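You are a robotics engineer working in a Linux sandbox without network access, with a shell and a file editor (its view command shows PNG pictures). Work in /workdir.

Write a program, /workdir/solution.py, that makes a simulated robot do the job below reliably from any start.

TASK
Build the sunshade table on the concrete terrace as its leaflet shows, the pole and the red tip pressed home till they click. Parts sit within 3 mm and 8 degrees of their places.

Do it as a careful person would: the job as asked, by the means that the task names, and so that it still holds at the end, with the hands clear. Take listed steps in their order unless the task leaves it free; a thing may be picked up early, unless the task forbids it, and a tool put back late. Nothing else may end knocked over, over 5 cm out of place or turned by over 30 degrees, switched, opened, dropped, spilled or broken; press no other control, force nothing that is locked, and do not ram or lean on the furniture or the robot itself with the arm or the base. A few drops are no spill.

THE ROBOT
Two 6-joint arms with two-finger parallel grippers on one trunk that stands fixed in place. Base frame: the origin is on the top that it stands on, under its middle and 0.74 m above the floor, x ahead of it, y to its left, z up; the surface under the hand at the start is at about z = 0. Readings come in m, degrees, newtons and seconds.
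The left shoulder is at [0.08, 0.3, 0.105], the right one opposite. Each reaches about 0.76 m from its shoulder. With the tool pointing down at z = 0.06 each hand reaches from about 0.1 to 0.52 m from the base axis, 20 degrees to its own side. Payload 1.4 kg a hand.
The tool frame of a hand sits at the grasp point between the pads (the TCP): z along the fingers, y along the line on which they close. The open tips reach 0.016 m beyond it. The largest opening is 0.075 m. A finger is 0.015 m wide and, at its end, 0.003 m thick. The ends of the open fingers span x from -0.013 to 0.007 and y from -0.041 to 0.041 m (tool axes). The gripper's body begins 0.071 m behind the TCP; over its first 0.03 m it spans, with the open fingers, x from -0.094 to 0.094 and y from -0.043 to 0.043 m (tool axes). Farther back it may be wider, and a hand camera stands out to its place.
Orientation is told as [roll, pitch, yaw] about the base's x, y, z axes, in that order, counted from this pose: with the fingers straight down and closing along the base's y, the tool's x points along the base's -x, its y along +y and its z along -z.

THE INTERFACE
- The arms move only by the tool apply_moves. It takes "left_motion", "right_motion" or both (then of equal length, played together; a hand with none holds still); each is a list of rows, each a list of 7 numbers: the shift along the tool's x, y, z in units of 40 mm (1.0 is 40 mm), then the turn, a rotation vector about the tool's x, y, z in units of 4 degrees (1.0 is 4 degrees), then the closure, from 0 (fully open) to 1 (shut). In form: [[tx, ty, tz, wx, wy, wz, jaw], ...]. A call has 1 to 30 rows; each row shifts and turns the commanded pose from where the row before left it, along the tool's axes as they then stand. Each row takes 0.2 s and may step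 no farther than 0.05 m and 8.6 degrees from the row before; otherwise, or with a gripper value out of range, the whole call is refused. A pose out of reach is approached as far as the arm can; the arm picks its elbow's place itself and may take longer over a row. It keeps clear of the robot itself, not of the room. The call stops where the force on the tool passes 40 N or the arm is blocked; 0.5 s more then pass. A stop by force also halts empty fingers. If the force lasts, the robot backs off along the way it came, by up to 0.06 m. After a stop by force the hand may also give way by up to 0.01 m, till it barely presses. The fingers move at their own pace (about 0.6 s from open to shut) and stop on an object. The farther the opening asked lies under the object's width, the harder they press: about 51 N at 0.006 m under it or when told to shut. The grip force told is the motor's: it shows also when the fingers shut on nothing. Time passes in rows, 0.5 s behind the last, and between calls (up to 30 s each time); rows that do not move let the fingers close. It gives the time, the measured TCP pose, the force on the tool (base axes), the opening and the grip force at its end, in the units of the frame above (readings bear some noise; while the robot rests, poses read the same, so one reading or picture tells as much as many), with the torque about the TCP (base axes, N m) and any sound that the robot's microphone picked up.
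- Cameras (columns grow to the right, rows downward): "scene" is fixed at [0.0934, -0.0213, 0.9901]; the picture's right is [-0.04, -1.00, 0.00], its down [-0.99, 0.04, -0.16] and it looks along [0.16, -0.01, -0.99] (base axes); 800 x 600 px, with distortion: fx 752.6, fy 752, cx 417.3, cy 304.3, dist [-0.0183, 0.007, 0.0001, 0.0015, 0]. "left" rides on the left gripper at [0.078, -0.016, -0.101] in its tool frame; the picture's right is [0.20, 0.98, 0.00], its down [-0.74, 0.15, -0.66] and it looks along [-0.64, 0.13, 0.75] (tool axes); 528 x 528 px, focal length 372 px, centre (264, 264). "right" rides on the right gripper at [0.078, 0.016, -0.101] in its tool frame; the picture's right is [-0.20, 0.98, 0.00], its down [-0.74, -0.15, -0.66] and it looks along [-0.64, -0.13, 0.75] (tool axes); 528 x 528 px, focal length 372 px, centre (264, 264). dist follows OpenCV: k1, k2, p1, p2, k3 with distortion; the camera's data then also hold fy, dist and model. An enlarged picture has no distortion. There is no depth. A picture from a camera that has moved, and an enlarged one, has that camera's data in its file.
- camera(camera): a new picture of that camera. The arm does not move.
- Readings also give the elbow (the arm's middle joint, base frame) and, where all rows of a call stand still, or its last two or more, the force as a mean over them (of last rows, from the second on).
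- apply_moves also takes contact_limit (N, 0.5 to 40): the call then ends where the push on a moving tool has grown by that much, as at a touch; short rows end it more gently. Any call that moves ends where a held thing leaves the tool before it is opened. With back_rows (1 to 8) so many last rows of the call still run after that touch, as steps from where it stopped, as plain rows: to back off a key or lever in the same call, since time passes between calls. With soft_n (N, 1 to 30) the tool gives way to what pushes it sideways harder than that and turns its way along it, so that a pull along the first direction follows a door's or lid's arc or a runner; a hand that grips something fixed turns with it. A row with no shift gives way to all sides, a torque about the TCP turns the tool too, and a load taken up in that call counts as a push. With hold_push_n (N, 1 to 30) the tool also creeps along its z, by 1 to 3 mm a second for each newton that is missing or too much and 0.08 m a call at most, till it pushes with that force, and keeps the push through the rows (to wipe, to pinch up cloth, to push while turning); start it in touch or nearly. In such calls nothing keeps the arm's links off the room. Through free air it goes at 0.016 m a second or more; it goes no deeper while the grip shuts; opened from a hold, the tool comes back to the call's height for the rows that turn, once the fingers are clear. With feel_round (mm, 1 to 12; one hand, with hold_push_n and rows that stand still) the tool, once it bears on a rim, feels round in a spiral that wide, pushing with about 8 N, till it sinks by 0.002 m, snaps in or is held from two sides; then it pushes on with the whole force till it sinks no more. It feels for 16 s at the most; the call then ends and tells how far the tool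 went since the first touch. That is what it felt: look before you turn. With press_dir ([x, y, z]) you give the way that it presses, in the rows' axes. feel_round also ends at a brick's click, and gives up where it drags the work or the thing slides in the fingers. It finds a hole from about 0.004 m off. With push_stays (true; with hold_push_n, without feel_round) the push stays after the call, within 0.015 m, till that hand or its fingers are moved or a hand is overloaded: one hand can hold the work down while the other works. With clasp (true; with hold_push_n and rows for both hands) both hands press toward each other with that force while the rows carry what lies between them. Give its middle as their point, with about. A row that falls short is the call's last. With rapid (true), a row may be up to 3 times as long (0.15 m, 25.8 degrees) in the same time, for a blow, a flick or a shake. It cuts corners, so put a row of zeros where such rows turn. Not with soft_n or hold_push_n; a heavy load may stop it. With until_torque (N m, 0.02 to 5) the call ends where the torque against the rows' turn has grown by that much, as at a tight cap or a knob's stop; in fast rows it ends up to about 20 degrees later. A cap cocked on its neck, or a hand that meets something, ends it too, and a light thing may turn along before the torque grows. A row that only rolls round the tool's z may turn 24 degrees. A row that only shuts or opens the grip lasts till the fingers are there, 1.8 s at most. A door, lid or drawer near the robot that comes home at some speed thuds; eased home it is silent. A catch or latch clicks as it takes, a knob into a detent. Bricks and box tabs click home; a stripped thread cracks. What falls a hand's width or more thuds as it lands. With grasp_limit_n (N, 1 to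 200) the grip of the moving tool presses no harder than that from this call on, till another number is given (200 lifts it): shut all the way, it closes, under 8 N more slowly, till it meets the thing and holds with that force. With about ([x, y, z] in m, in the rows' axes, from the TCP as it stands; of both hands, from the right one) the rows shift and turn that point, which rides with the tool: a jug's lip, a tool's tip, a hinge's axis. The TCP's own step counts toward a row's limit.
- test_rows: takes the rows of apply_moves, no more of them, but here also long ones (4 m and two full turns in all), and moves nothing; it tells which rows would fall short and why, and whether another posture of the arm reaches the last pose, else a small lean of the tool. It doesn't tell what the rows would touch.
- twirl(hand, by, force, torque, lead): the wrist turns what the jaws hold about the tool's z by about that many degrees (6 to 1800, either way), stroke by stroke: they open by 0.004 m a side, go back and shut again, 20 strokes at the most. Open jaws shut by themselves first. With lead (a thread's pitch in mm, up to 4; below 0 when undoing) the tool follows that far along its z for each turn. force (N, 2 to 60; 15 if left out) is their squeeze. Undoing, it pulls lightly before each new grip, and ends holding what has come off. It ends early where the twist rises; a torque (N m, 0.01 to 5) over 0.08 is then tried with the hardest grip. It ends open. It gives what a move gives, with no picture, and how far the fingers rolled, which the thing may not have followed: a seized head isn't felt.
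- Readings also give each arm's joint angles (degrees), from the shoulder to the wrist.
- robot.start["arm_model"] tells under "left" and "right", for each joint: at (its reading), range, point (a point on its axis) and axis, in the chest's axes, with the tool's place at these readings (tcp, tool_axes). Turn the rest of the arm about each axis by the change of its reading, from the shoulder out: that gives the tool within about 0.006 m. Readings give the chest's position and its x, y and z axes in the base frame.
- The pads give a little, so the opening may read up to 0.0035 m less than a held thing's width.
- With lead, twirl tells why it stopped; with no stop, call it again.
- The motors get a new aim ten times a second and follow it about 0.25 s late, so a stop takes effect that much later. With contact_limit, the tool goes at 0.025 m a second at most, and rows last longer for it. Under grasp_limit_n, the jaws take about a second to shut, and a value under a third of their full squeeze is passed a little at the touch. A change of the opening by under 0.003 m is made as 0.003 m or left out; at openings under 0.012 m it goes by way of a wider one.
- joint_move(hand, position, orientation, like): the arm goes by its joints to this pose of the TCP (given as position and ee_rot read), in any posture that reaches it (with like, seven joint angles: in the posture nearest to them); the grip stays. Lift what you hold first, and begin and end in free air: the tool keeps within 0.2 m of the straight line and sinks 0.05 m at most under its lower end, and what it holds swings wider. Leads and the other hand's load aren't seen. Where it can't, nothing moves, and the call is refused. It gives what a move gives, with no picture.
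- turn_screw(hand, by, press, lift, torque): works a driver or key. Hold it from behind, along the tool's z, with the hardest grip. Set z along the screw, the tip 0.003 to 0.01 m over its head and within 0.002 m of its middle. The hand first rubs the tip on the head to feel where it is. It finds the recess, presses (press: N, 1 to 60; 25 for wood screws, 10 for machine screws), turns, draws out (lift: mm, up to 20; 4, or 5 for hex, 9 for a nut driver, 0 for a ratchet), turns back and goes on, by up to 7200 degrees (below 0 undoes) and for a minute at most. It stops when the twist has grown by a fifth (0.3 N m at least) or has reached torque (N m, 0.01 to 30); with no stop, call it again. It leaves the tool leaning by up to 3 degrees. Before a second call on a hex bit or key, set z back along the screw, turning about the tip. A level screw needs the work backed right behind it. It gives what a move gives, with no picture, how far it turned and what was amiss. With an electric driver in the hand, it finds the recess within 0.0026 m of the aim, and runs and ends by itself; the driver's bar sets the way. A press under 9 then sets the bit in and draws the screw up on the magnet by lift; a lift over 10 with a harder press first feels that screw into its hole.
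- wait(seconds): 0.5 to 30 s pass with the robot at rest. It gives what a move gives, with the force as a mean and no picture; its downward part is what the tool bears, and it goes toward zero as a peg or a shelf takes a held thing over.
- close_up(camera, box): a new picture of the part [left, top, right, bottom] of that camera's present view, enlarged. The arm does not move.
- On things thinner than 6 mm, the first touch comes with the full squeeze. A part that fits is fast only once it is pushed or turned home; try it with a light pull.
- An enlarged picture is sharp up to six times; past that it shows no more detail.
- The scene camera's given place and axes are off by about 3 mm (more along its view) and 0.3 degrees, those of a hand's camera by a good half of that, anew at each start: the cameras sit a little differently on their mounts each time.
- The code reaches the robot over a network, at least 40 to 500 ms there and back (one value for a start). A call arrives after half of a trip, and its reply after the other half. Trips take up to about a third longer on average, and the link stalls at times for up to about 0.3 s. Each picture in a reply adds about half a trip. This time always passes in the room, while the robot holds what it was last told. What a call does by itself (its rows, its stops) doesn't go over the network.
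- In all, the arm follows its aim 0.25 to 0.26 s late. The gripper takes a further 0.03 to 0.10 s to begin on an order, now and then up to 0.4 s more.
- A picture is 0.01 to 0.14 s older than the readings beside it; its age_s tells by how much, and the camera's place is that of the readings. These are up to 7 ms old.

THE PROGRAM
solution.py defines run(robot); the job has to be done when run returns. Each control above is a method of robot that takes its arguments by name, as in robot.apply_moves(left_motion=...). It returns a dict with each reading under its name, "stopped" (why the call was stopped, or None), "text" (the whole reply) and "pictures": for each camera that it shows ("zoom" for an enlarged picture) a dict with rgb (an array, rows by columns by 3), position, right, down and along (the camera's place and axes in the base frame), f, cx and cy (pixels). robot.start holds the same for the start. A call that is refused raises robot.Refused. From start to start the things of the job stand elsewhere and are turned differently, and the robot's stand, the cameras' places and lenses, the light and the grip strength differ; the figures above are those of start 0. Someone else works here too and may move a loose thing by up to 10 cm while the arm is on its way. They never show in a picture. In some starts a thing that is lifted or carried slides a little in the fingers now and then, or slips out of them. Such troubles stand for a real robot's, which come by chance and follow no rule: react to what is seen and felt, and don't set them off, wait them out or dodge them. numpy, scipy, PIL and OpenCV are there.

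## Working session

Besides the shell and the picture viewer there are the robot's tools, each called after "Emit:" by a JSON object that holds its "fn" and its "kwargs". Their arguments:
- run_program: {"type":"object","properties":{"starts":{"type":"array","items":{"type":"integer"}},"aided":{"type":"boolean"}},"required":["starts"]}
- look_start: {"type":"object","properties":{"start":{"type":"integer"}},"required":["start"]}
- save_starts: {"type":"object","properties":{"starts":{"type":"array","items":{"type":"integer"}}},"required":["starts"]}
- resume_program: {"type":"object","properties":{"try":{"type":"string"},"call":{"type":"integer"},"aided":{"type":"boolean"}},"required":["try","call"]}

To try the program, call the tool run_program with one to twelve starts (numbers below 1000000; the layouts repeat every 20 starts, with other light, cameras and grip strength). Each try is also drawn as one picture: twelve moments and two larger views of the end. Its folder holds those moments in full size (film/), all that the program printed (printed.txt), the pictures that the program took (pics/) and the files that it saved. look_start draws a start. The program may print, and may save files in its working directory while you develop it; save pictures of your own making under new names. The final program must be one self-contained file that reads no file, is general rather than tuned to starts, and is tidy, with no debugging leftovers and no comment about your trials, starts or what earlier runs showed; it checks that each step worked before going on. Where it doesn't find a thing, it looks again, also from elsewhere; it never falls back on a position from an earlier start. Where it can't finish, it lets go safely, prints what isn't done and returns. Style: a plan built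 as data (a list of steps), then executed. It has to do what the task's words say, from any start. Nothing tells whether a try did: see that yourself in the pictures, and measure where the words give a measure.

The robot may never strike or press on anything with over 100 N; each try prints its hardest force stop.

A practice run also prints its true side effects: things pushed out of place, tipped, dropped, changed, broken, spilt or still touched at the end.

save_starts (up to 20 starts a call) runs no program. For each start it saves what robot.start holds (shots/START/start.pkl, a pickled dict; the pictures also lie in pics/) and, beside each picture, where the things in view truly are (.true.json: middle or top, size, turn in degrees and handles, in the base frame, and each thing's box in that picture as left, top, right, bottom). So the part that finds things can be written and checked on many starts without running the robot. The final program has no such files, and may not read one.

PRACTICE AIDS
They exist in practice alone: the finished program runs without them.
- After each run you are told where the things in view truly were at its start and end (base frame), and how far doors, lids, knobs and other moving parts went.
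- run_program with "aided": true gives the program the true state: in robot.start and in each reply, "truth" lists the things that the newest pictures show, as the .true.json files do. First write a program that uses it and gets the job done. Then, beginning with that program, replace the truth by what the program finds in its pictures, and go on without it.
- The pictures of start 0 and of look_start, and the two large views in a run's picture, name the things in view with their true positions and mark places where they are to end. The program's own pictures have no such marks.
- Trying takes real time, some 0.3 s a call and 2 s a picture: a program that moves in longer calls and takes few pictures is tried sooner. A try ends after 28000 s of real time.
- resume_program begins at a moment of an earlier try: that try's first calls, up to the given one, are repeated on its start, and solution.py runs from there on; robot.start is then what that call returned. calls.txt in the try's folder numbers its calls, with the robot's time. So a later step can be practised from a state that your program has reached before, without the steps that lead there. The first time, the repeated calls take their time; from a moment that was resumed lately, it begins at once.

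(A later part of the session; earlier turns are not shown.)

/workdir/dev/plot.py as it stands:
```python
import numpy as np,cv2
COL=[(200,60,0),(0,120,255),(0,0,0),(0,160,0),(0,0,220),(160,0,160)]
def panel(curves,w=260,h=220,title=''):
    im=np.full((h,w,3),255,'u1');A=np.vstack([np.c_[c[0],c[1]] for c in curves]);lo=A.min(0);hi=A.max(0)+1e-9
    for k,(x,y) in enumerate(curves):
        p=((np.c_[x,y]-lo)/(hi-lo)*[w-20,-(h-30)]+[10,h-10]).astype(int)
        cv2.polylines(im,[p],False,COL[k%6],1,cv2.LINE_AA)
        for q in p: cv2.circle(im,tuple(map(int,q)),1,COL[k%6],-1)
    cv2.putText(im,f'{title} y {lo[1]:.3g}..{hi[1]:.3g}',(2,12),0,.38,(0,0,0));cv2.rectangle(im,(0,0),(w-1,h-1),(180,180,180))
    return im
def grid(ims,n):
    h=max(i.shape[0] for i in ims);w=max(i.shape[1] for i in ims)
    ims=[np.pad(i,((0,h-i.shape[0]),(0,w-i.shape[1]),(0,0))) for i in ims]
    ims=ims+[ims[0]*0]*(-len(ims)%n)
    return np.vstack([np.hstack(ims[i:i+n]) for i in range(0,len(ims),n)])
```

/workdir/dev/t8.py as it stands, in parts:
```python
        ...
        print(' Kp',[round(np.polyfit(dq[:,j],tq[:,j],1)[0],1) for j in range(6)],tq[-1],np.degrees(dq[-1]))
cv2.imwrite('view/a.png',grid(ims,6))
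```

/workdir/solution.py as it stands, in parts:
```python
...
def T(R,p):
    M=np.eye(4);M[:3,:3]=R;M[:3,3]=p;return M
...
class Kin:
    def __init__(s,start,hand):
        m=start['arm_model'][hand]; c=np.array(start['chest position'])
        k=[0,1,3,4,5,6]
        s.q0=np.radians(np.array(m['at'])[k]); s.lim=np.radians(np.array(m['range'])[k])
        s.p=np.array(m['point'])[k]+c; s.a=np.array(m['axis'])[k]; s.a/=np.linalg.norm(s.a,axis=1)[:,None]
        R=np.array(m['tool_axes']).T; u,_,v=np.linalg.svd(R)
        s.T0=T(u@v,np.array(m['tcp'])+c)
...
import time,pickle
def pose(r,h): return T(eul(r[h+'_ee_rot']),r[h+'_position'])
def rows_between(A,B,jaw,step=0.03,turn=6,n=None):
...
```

```bash
cd /workdir; python3 - <<'E'
import sys;sys.path.insert(0,'dev')
from plot import *
import glob
ims=[cv2.resize(cv2.imread(f),(360,270),interpolation=cv2.INTER_AREA) for f in sorted(glob.glob('runs/003_start12/pics/*zoom.png'))]
for i,m in enumerate(ims): cv2.putText(m,str(i),(5,20),0,.7,(0,0,255),2)
cv2.imwrite('view/a.png',grid(ims,4))
E
```

```text
(no output)
```

View /workdir/view/a.png

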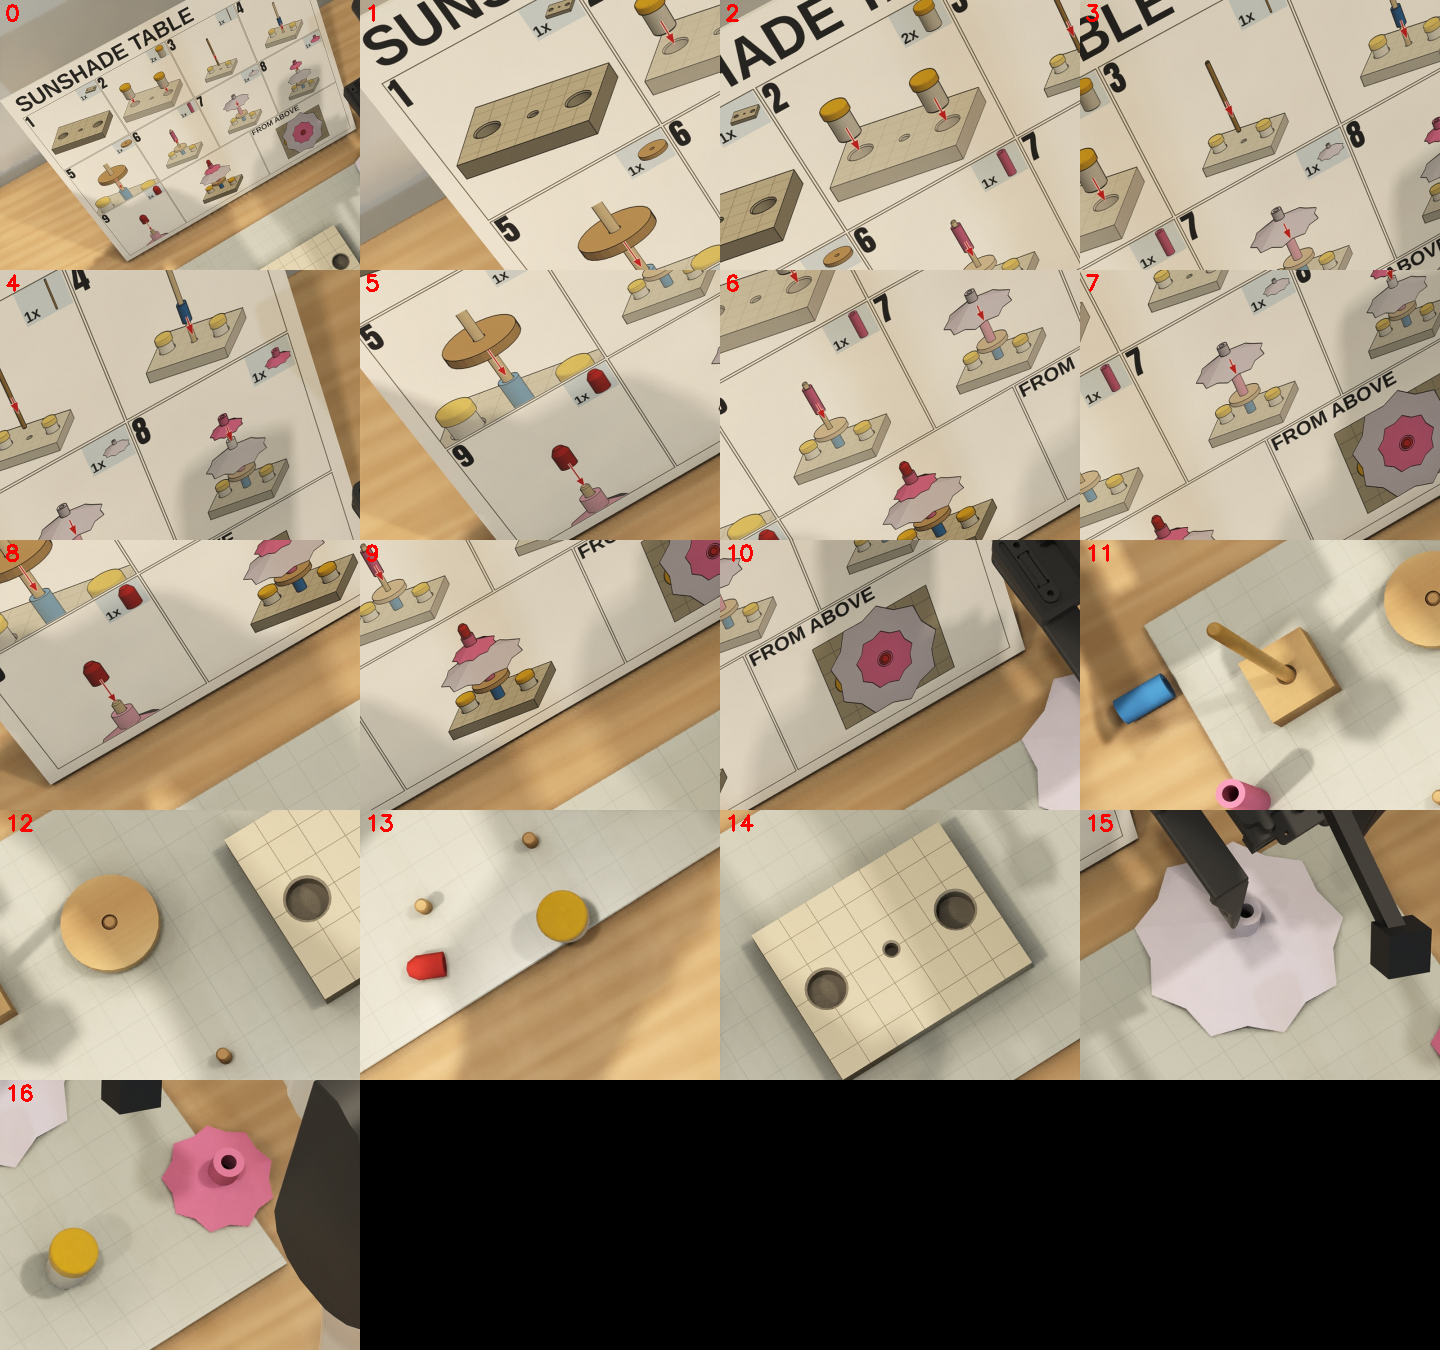

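```bash
mkdir -p /workdir/src; cd /workdir; cat > src/00_head.py <<'E'
"""Builds the toy sunshade table on its terrace, step by step as the leaflet shows.

Everything is measured in pictures: the scene camera finds the things, the hand cameras
calibrate the arms on the terrace and line each part up with its seat.  Lengths are in
metres and angles in radians unless a name says otherwise.
"""
from collections import namedtuple

import cv2
import numpy as np
from scipy.optimize import least_squares
from scipy.spatial.transform import Rotation

MM = 1e-3
DEG = np.pi / 180
HANDS = ('left', 'right')
EX, EY, EZ = np.eye(3)


class Trouble(Exception):
    """An attempt at a step did not work."""

E
cat > src/10_math.py <<'E'

# ---------------------------------------------------------------- poses

def norm(v):
    return np.linalg.norm(v, axis=-1)


def unit(v):
    return v / (norm(v)[..., None] + 1e-12)


def turn(vector):
    return Rotation.from_rotvec(vector).as_matrix()


def turn_of(matrix):
    return Rotation.from_matrix(matrix).as_rotvec()


def about(axis, angle):
    """Rotations about the x (0), y (1) or z (2) axis."""
    i, j = (axis + 1) % 3, (axis + 2) % 3
    out = np.zeros(np.shape(angle) + (3, 3))
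    out[..., axis, axis] = 1
    out[..., i, i] = out[..., j, j] = np.cos(angle)
    out[..., j, i] = np.sin(angle)
    out[..., i, j] = -np.sin(angle)
    return out


def pose(rotation=np.eye(3), place=(0, 0, 0)):
    shape = np.broadcast_shapes(np.shape(rotation)[:-2], np.shape(place)[:-1])
    out = np.zeros(shape + (4, 4))
    out[..., :3, :3], out[..., :3, 3], out[..., 3, 3] = rotation, place, 1
    return out


def shift(x=0.0, y=0.0, z=0.0):
    return pose(place=np.stack(np.broadcast_arrays(x, y, z), -1))


def spin(angle):
    return pose(about(2, angle))


def twist(x):
    return pose(turn(x[..., 3:]), x[..., :3])


def inverse(frame):
    back = np.swapaxes(frame[..., :3, :3], -1, -2)
    return pose(back, -(back @ frame[..., :3, 3:])[..., 0])


def carry(frame, points):
    """Points (n, 3) given in a frame, or in each of many frames, in the parent's axes."""
    return points @ np.swapaxes(frame[..., :3, :3], -1, -2) + frame[..., None, :3, 3]


def aligning(a, b):
    """The smallest rotation that takes direction a to direction b."""
    axis = np.cross(a, b)
    return turn(unit(axis) * np.arctan2(norm(axis), np.dot(a, b)))


def heading(v):
    return np.arctan2(v[..., 1], v[..., 0])


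def wrap(angle, period=2 * np.pi):
    return (angle + period / 2) % period - period / 2


def combine(*values):
    """All combinations of the given values, as one flat array for each."""
    return [a.ravel() for a in np.meshgrid(*values, indexing='ij')]


def tool_reading(reply, hand):
    tilt = Rotation.from_euler('xyz', reply[hand + '_ee_rot'], degrees=True).as_matrix()
    return pose(tilt @ about(1, np.pi), reply[hand + '_position'])


def camera_reading(picture):
    axes = np.column_stack([picture[k] for k in ('right', 'down', 'along')])
    return pose(turn(turn_of(axes)), picture['position'])

E
cat > src/40_chain.py <<'E'

# ---------------------------------------------------------------- arms

class Chain:
    """An arm's kinematics.  Joints: azimuth, three pitches, side swing and roll."""

    def __init__(self, start, hand):
        model, used = start['arm_model'][hand], [0, 1, 3, 4, 5, 6]
        chest = pose(np.transpose(start['chest axes']), start['chest position'])
        point = carry(chest, np.array(model['point'])[used])
        axis = np.array(model['axis'])[used] @ chest[:3, :3].T
        tool = chest @ pose(turn(turn_of(np.transpose(model['tool_axes']))), model['tcp'])
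        wrist = point[4] + axis[4] * np.dot(point[5] - point[4], axis[4])
        self.foot = np.r_[point[0, :2], point[1, 2]]
        self.ledge = norm(point[1] - self.foot)
        self.links = norm(np.diff([point[1], point[2], point[3], wrist], axis=0))
        self.reach = (tool[:3, 3] - wrist) @ tool[:3, :3] * [1, 0, 1]
        self.home = self.joints(tool)
        sense = np.sign((self.jacobian(self.home)[3:].T * axis).sum(1))
        travel = (np.array(model['range']) - np.array(model['at'])[:, None])[used] * DEG
        self.low, self.high = np.sort(self.home[:, None] + sense[:, None] * travel).T
        self.low[2] = max(self.low[2], 12 * DEG)

    def frames(self, q):
        """Frames at the shoulder, elbow, forearm's end, wrist and TCP, each with z along its link."""
        plane = about(2, q[..., 0])
        place, out = self.foot + plane[..., 0] * self.ledge, []
        for i, length in enumerate(self.links):
            axes = plane @ about(1, q[..., 1:i + 2].sum(-1))
            out.append(pose(axes, place))
            place = place + axes[..., 2] * length
        axes = axes @ about(0, q[..., 4])
        out.append(pose(axes, place))
        axes = axes @ about(2, q[..., 5])
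        return out + [pose(axes, place + axes @ self.reach)]

    def tool(self, q):
        return self.frames(q)[-1]

    def joints(self, tool):
        """The joint angles for tool poses; the elbow is straight where they lie too far."""
        wrist = tool[..., :3, 3] - tool[..., :3, :3] @ self.reach - self.foot
        azimuth = heading(wrist)
        axes = about(2, -azimuth) @ tool[..., :3, :3]
        side = -np.arcsin(np.clip(axes[..., 1, 2], -1, 1))
        pitch = np.arctan2(axes[..., 0, 2], axes[..., 2, 2]) % (2 * np.pi)
        roll = np.arctan2(axes[..., 1, 0], axes[..., 1, 1])
        a, b, c = self.links
        out = norm(wrist[..., :2]) - self.ledge - c * np.sin(pitch)
        up = wrist[..., 2] - c * np.cos(pitch)
        elbow = np.arccos(np.clip((out ** 2 + up ** 2 - a * a - b * b) / (2 * a * b), -1, 1))
        lean = np.arctan2(out, up) - np.arctan2(b * np.sin(elbow), a + b * np.cos(elbow))
        return np.stack([azimuth, lean, elbow, pitch - lean - elbow, side, roll], -1)

    def jacobian(self, q):
        shoulder, elbow, forearm, wrist, tool = self.frames(q)
        axes = np.array([EZ] + [shoulder[:3, 1]] * 3 + [wrist[:3, 0], wrist[:3, 2]])
        points = np.array([self.foot] + [f[:3, 3] for f in (shoulder, elbow, forearm, wrist, wrist)])
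        return np.vstack([np.cross(axes, tool[:3, 3] - points).T, axes.T])

    def slack(self, q):
        """How far the joint that is nearest to an end of its range lies from it."""
        return np.minimum(q - self.low, self.high - q).min(-1)

E
cat > dev/exp1.py <<'E'
import pickle
def run(robot):
    C={h:Chain(robot.start,h) for h in HANDS}
    cmd={h:tool_reading(robot.start,h) for h in HANDS}
    log=[]
    def go(h,B,tag=None,n=None,**k):
        A=cmd[h]; w=turn_of(A[:3,:3].T@B[:3,:3]); d=B[:3,3]-A[:3,3]
        n=n or max(1,int(np.ceil(max(norm(d)/.03,norm(w)/DEG/6)))); rows=[];R=A[:3,:3]
        for i in range(n): rows.append([float(x) for x in np.r_[R.T@d/n/.04,w/DEG/n/4,0]]);R=R@turn(w/n)
        r=robot.apply_moves(**{h+'_motion':rows},**k)
        if r['stopped']: print(r['stopped'])
        cmd[h]=B
        if tag: log.append((tag,h,B,tool_reading(r,h),r['t']))
        return tool_reading(r,h)
    def tl(az,tilt,p): return pose(about(2,az*DEG)@about(1,np.pi-tilt*DEG),p)
    for h,s in(('left',1),('right',-1)):
        go(h,tl(0,15,[0.397,s*0.295,0.19]));go(h,tl(0,20,[0.36,s*0.33,0.2]))
    h='left';A=tl(-45,25,[.3,.05,.18]);go(h,A)
    for i in range(6): go(h,A,'zero')
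    for ax in range(3):
        for i in np.r_[1:25,24:-1:-2]: go(h,pose(place=np.eye(3)[ax]*i*.3*MM)@A,'ax%d'%ax)
    go(h,shift(z=.02)@A);go(h,A)
    q=C[h].joints(A)
    for i in range(20): q[1]+=.15*DEG; go(h,C[h].tool(q),'j1')
    for rep in range(3):
        go(h,shift(z=.02)@A);M=go(h,A)
        q=C[h].joints(M);go(h,M,'c%d'%rep)
        for i in range(20): q[1]+=.15*DEG; go(h,C[h].tool(q),'c%d'%rep)
    pickle.dump((robot.start,log),open('g.pkl','wb'))
E
cat src/00_head.py src/10_math.py src/40_chain.py dev/exp1.py > solution.py
python3 - <<'E'
import pickle,numpy as np
from solution import *
np.set_printoptions(precision=4,suppress=True)
st=pickle.load(open('shots/0/start.pkl','rb'))
for h in HANDS:
    c=Chain(st,h);print(c.foot,c.ledge,c.links,c.reach,c.home/DEG,c.low/DEG,c.high/DEG,c.tool(c.home)-tool_reading(st,h))
E
```

```text
[0.0599 0.3    0.1051] 0.020000999975001255 [0.264  0.2523 0.074 ] [0.0441 0.     0.1664] [-0.4683 24.839  60.1803 95.2969  0.5242 -0.5527] [-172.9983  -88.001    12.      -74.2331  -87.9958 -117.9927] [148.0017 117.999  161.2303 101.7669  88.0042 118.0073] [[ 0.      0.0003 -0.0004  0.    ]
 [ 0.0003 -0.     -0.0004 -0.    ]
 [ 0.0004 -0.0004  0.      0.0002]
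 [ 0.      0.      0.      0.    ]]
[ 0.0599 -0.3     0.1051] 0.020000999975001255 [0.264  0.2522 0.074 ] [0.044  0.     0.1663] [ 0.475  26.316  58.0585 96.8539 -0.3952  0.5768] [-147.995   -87.994    12.      -74.2461  -88.0052 -117.9932] [173.005  118.006  161.2385 101.7539  87.9948 118.0068] [[ 0.      0.     -0.0006 -0.0003]
 [ 0.      0.     -0.0003  0.    ]
 [ 0.0006 -0.0003  0.      0.0001]
 [ 0.      0.      0.      0.    ]]
```

Emit:
{"fn": "run_program", "kwargs": {"starts": [12]}}

```text
start 12: the program ran to its end; ended at 225 s after 213 calls; force stops 0; side effects: none; picture: runs/009_start12/film.png
truly, at the start (base frame, m): toy stool middle [0.287, -0.267, 0.025], turned -113.0 degrees; toy stool middle [0.23, 0.061, 0.025], turned 121.0 degrees; short paper sleeve middle [0.421, 0.24, 0.007], turned 179.0 degrees; round table top middle [0.38, 0.07, 0.015], turned -90.0 degrees; long paper sleeve middle [0.335, 0.215, 0.031], turned -47.0 degrees; large canopy middle [0.417, -0.287, 0.027], turned 171.0 degrees; small canopy middle [0.286, -0.375, 0.02], turned -23.0 degrees; bamboo pole middle [0.385, 0.162, 0.084], turned 90.0 degrees; sunshade tip middle [0.25, 0.141, 0.013], turned 146.0 degrees; concrete terrace middle [0.33, -0.08, 0.015], turned -90.0 degrees; sunshade work board middle [0.34, -0.08, 0.012], turned -90.0 degrees; sunshade table leaflet middle [0.606, -0.062, 0.133], turned -91.0 degrees; tower staircase middle [0.275, -0.6, 0.035], turned -90.0 degrees; water chute middle [0.438, -0.667, 0.048], turned -90.0 degrees; wooden parts holder middle [0.41, -0.675, 0.044], turned -90.0 degrees; beaded lane line middle [0.375, -0.675, 0.023], turned -90.0 degrees
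truly, at the end (base frame, m): toy stool middle [0.287, -0.267, 0.025], turned -113.0 degrees; toy stool middle [0.23, 0.061, 0.025], turned 121.0 degrees; short paper sleeve middle [0.421, 0.24, 0.007], turned 179.0 degrees; large canopy middle [0.417, -0.287, 0.027], turned 171.0 degrees; small canopy middle [0.286, -0.375, 0.02], turned -23.0 degrees; bamboo pole middle [0.385, 0.162, 0.084], turned 90.0 degrees; sunshade tip middle [0.25, 0.141, 0.013], turned 146.0 degrees; concrete terrace middle [0.33, -0.08, 0.015], turned -90.0 degrees; sunshade work board middle [0.34, -0.08, 0.012], turned -90.0 degrees; sunshade table leaflet middle [0.606, -0.062, 0.133], turned -91.0 degrees; tower staircase middle [0.275, -0.6, 0.035], turned -90.0 degrees; water chute middle [0.438, -0.667, 0.048], turned -90.0 degrees; wooden parts holder middle [0.41, -0.675, 0.044], turned -90.0 degrees; beaded lane line middle [0.375, -0.675, 0.023], turned -90.0 degrees; slide tower middle [0.275, -0.68, 0.041], turned -90.0 degrees
```

```bash
cd /workdir; python3 - <<'E'
import pickle,numpy as np,sys
sys.path.insert(0,'dev')
from solution import *
from plot import *
np.set_printoptions(precision=2,suppress=True,linewidth=200)
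st,log=pickle.load(open('runs/009_start12/g.pkl','rb'))
c=Chain(st,'left');ims=[]
for tag in['zero','ax0','ax1','ax2','j1','c0','c1','c2']:
    L=[l for l in log if l[0]==tag];A=np.array([l[2] for l in L]);M=np.array([l[3] for l in L]);t=np.arange(len(L))
    ims.append(panel([(t,(M[:,k,3]-A[0,k,3])*1e3) for k in range(3)]+[(t,(A[:,k,3]-A[0,k,3])*1e3) for k in range(3)],title=tag,w=330,h=260))
    d=(c.joints(M)-c.joints(A)[0])/DEG
    ims.append(panel([(t,d[:,k]) for k in range(6)],title=tag+' q',w=330,h=260))
    if tag=='zero': print((M[:,:3,3]-A[:,:3,3])*1e3)
cv2.imwrite('view/a.png',grid(ims,4))
E
```

```text
[[-2.1  3.4  0.5]
 [-2.1  3.4  0.6]
 [-1.8  3.7  0.8]
 [-1.8  3.6  0.9]
 [-1.7  3.6  0.9]
 [-1.7  3.5  1. ]]
```

View /workdir/view/a.png

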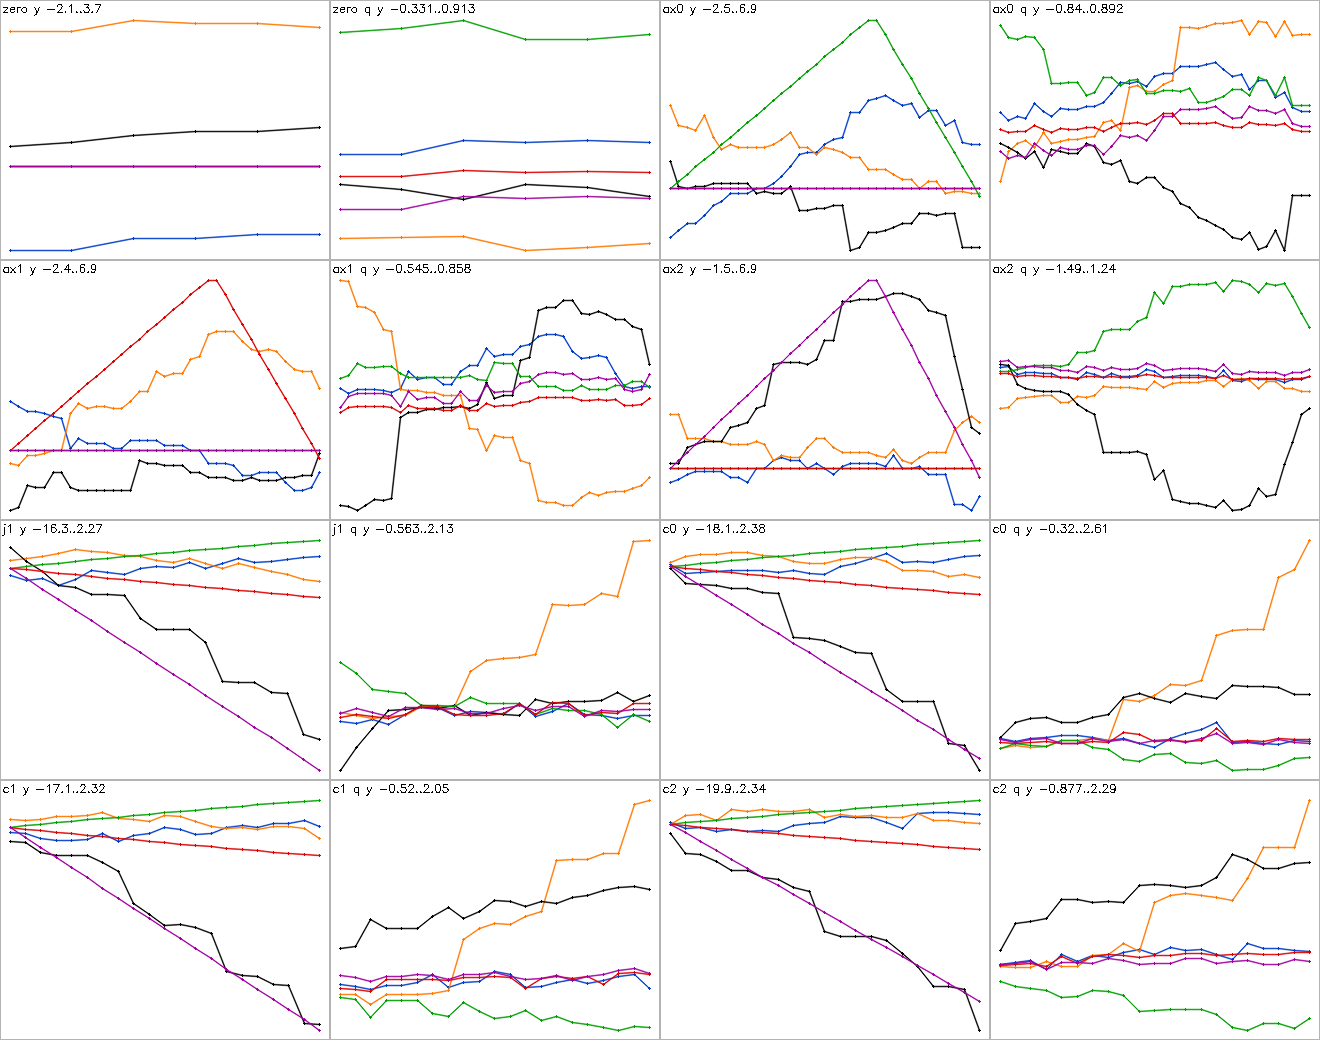

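```bash
cd /workdir; cat > dev/exp2.py <<'E'
import pickle
def run(robot):
    C={h:Chain(robot.start,h) for h in HANDS}
    cmd={h:tool_reading(robot.start,h) for h in HANDS}
    log=[];rng=np.random.default_rng(1)
    def go(h,B,n=None,**k):
        A=cmd[h]; w=turn_of(A[:3,:3].T@B[:3,:3]); d=B[:3,3]-A[:3,3]
        n=n or max(1,int(np.ceil(max(norm(d)/.03,norm(w)/DEG/6)))); rows=[];R=A[:3,:3]
        for i in range(n): rows.append([float(x) for x in np.r_[R.T@d/n/.04,w/DEG/n/4,0]]);R=R@turn(w/n)
        r=robot.apply_moves(**{h+'_motion':rows},**k)
        if r['stopped']: print(r['stopped'])
        cmd[h]=B
        return tool_reading(r,h)
    def tl(az,tilt,p): return pose(about(2,az*DEG)@about(1,np.pi-tilt*DEG),p)
    for h,s in(('left',1),('right',-1)):
        go(h,tl(0,15,[0.397,s*0.295,0.19]));go(h,tl(0,20,[0.36,s*0.33,0.2]))
    for h,s in(('left',1),('right',-1)):
      c=C[h]
      go(h,tl(-45*s,25,[.3,-.05,.22]))
      for rep in range(5):
        p=np.array([rng.uniform(.25,.33),rng.uniform(-.09,0),rng.choice([.12,.19])]);tilt=rng.uniform(20,40)
        A=tl(heading(p-c.foot)/DEG+rng.uniform(-15,15),tilt,p)
        for scheme in'ABC':
            go(h,shift(*rng.normal(0,.004,2),.025)@A);M=go(h,shift(z=.006)@A);path=[M[:3,3]-p];level=.006
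            for it in range(25):
                e=p-M[:3,3]
                if e[2]>.001: break
                if scheme=='A':
                    if norm(e[:2])<.5*MM: dz=-2*MM
                    else: dz=0
                    M=go(h,shift(.8*e[0],.8*e[1],dz)@cmd[h])
                else:
                    J=c.jacobian(c.joints(M))[:3];js=[1,3,0 if scheme=='B' else 4]
                    e=e-J[:,1]*e[2]/J[2,1]
                    dq=np.zeros(6);dq[js]=np.linalg.solve(J[:,js],.8*e)
                    if norm(e[:2])<.5*MM: dq[1]+=-2*MM/J[2,1]
                    M=go(h,c.tool(c.joints(cmd[h])+dq))
                path.append(M[:3,3]-p)
            log.append((scheme,h,np.array(path)@about(2,heading(p-c.foot))))
      go(h,tl(-45*s,25,[.3,-.05,.22]));go(h,tl(0,20,[0.36,s*0.33,0.2]))
    pickle.dump((robot.start,log),open('g.pkl','wb'))
E
cat src/00_head.py src/10_math.py src/40_chain.py dev/exp2.py > solution.py
```

```text
(no output)
```

Emit:
{"fn": "run_program", "kwargs": {"starts": [12]}}

```text
start 12: the program ran to its end; ended at 575 s after 539 calls; force stops 0; side effects: none; picture: runs/010_start12/film.png
truly, at the start (base frame, m): toy stool middle [0.287, -0.267, 0.025], turned -113.0 degrees; toy stool middle [0.23, 0.061, 0.025], turned 121.0 degrees; short paper sleeve middle [0.421, 0.24, 0.007], turned 179.0 degrees; round table top middle [0.38, 0.07, 0.015], turned -90.0 degrees; long paper sleeve middle [0.335, 0.215, 0.031], turned -47.0 degrees; large canopy middle [0.417, -0.287, 0.027], turned 171.0 degrees; small canopy middle [0.286, -0.375, 0.02], turned -23.0 degrees; bamboo pole middle [0.385, 0.162, 0.084], turned 90.0 degrees; sunshade tip middle [0.25, 0.141, 0.013], turned 146.0 degrees; concrete terrace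 middle [0.33, -0.08, 0.015], turned -90.0 degrees; sunshade work board middle [0.34, -0.08, 0.012], turned -90.0 degrees; sunshade table leaflet middle [0.606, -0.062, 0.133], turned -91.0 degrees; tower staircase middle [0.275, -0.6, 0.035], turned -90.0 degrees; water chute middle [0.438, -0.667, 0.048], turned -90.0 degrees; wooden parts holder middle [0.41, -0.675, 0.044], turned -90.0 degrees; beaded lane line middle [0.375, -0.675, 0.023], turned -90.0 degrees
truly, at the end (base frame, m): toy stool middle [0.287, -0.267, 0.025], turned -113.0 degrees; toy stool middle [0.23, 0.061, 0.025], turned 121.0 degrees; short paper sleeve middle [0.421, 0.24, 0.007], turned 179.0 degrees; round table top middle [0.38, 0.07, 0.015], turned -90.0 degrees; long paper sleeve middle [0.335, 0.215, 0.031], turned -47.0 degrees; large canopy middle [0.417, -0.287, 0.027], turned 171.0 degrees; small canopy middle [0.286, -0.375, 0.02], turned -23.0 degrees; bamboo pole middle [0.385, 0.162, 0.084], turned 90.0 degrees; sunshade tip middle [0.25, 0.141, 0.013], turned 146.0 degrees; concrete terrace middle [0.33, -0.08, 0.015], turned -90.0 degrees; sunshade work board middle [0.34, -0.08, 0.012], turned -90.0 degrees; tower staircase middle [0.275, -0.6, 0.035], turned -90.0 degrees; water chute middle [0.438, -0.667, 0.048], turned -90.0 degrees; wooden parts holder middle [0.41, -0.675, 0.044], turned -90.0 degrees; sunshade table leaflet middle [0.606, -0.062, 0.133], turned -91.0 degrees; beaded lane line middle [0.375, -0.675, 0.023], turned -90.0 degrees
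```

```bash
cd /workdir; cat > dev/an2.py <<'E'
import pickle,numpy as np,sys
sys.path.insert(0,'dev')
from plot import *
np.set_printoptions(precision=2,suppress=True,linewidth=200)
st,log=pickle.load(open(sys.argv[1]+'/g.pkl','rb'))
ims=[]
for s in sorted({l[0] for l in log}):
    out=[]
    for sc,h,P in log:
        if sc!=s: continue
        P=P*1e3;t=np.arange(len(P))
        ims.append(panel([(t,P[:,k]) for k in range(3)]+[(t,0*t)],title=s,w=150,h=200))
        if P[-1,2]<0 and (P[:,2]>0).any():
            i=np.where(P[:,2]>0)[0][-1];a=P[i,2]/(P[i,2]-P[i+1,2]);out.append((len(P),*(P[i]+a*(P[i+1]-P[i]))[:2]))
        else: out.append((len(P),np.nan,np.nan))
    print(s);print(np.array(out).T)
cv2.imwrite('view/a.png',grid(ims,10))
E
python3 dev/an2.py runs/010_start12
```

```text
A
[[14.   19.   26.   14.    6.   10.   12.    8.    9.   26.  ]
 [-0.19 -0.35 -0.23 -0.05 -0.07 -0.65 -0.07 -0.29  0.2    nan]
 [-0.57 -0.31 -0.45  0.29  0.27  0.02  0.16  0.22 -0.06   nan]]
B
[[24.   15.    9.   23.   13.   13.   26.   10.   11.   19.  ]
 [-0.42  0.46 -0.19  0.04  0.2   0.24   nan -0.09  0.29 -0.14]
 [ 0.07 -0.24 -0.12  0.18  0.14 -0.12   nan  0.37  0.06  0.16]]
C
[[24.   23.   12.   26.   26.   21.   18.   12.   15.   15.  ]
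 [-0.01 -0.52 -0.09   nan   nan  0.07  0.4  -0.    0.24  0.17]
 [ 0.08 -0.18 -0.28   nan   nan  0.03  0.03  0.27 -0.17  0.55]]
```

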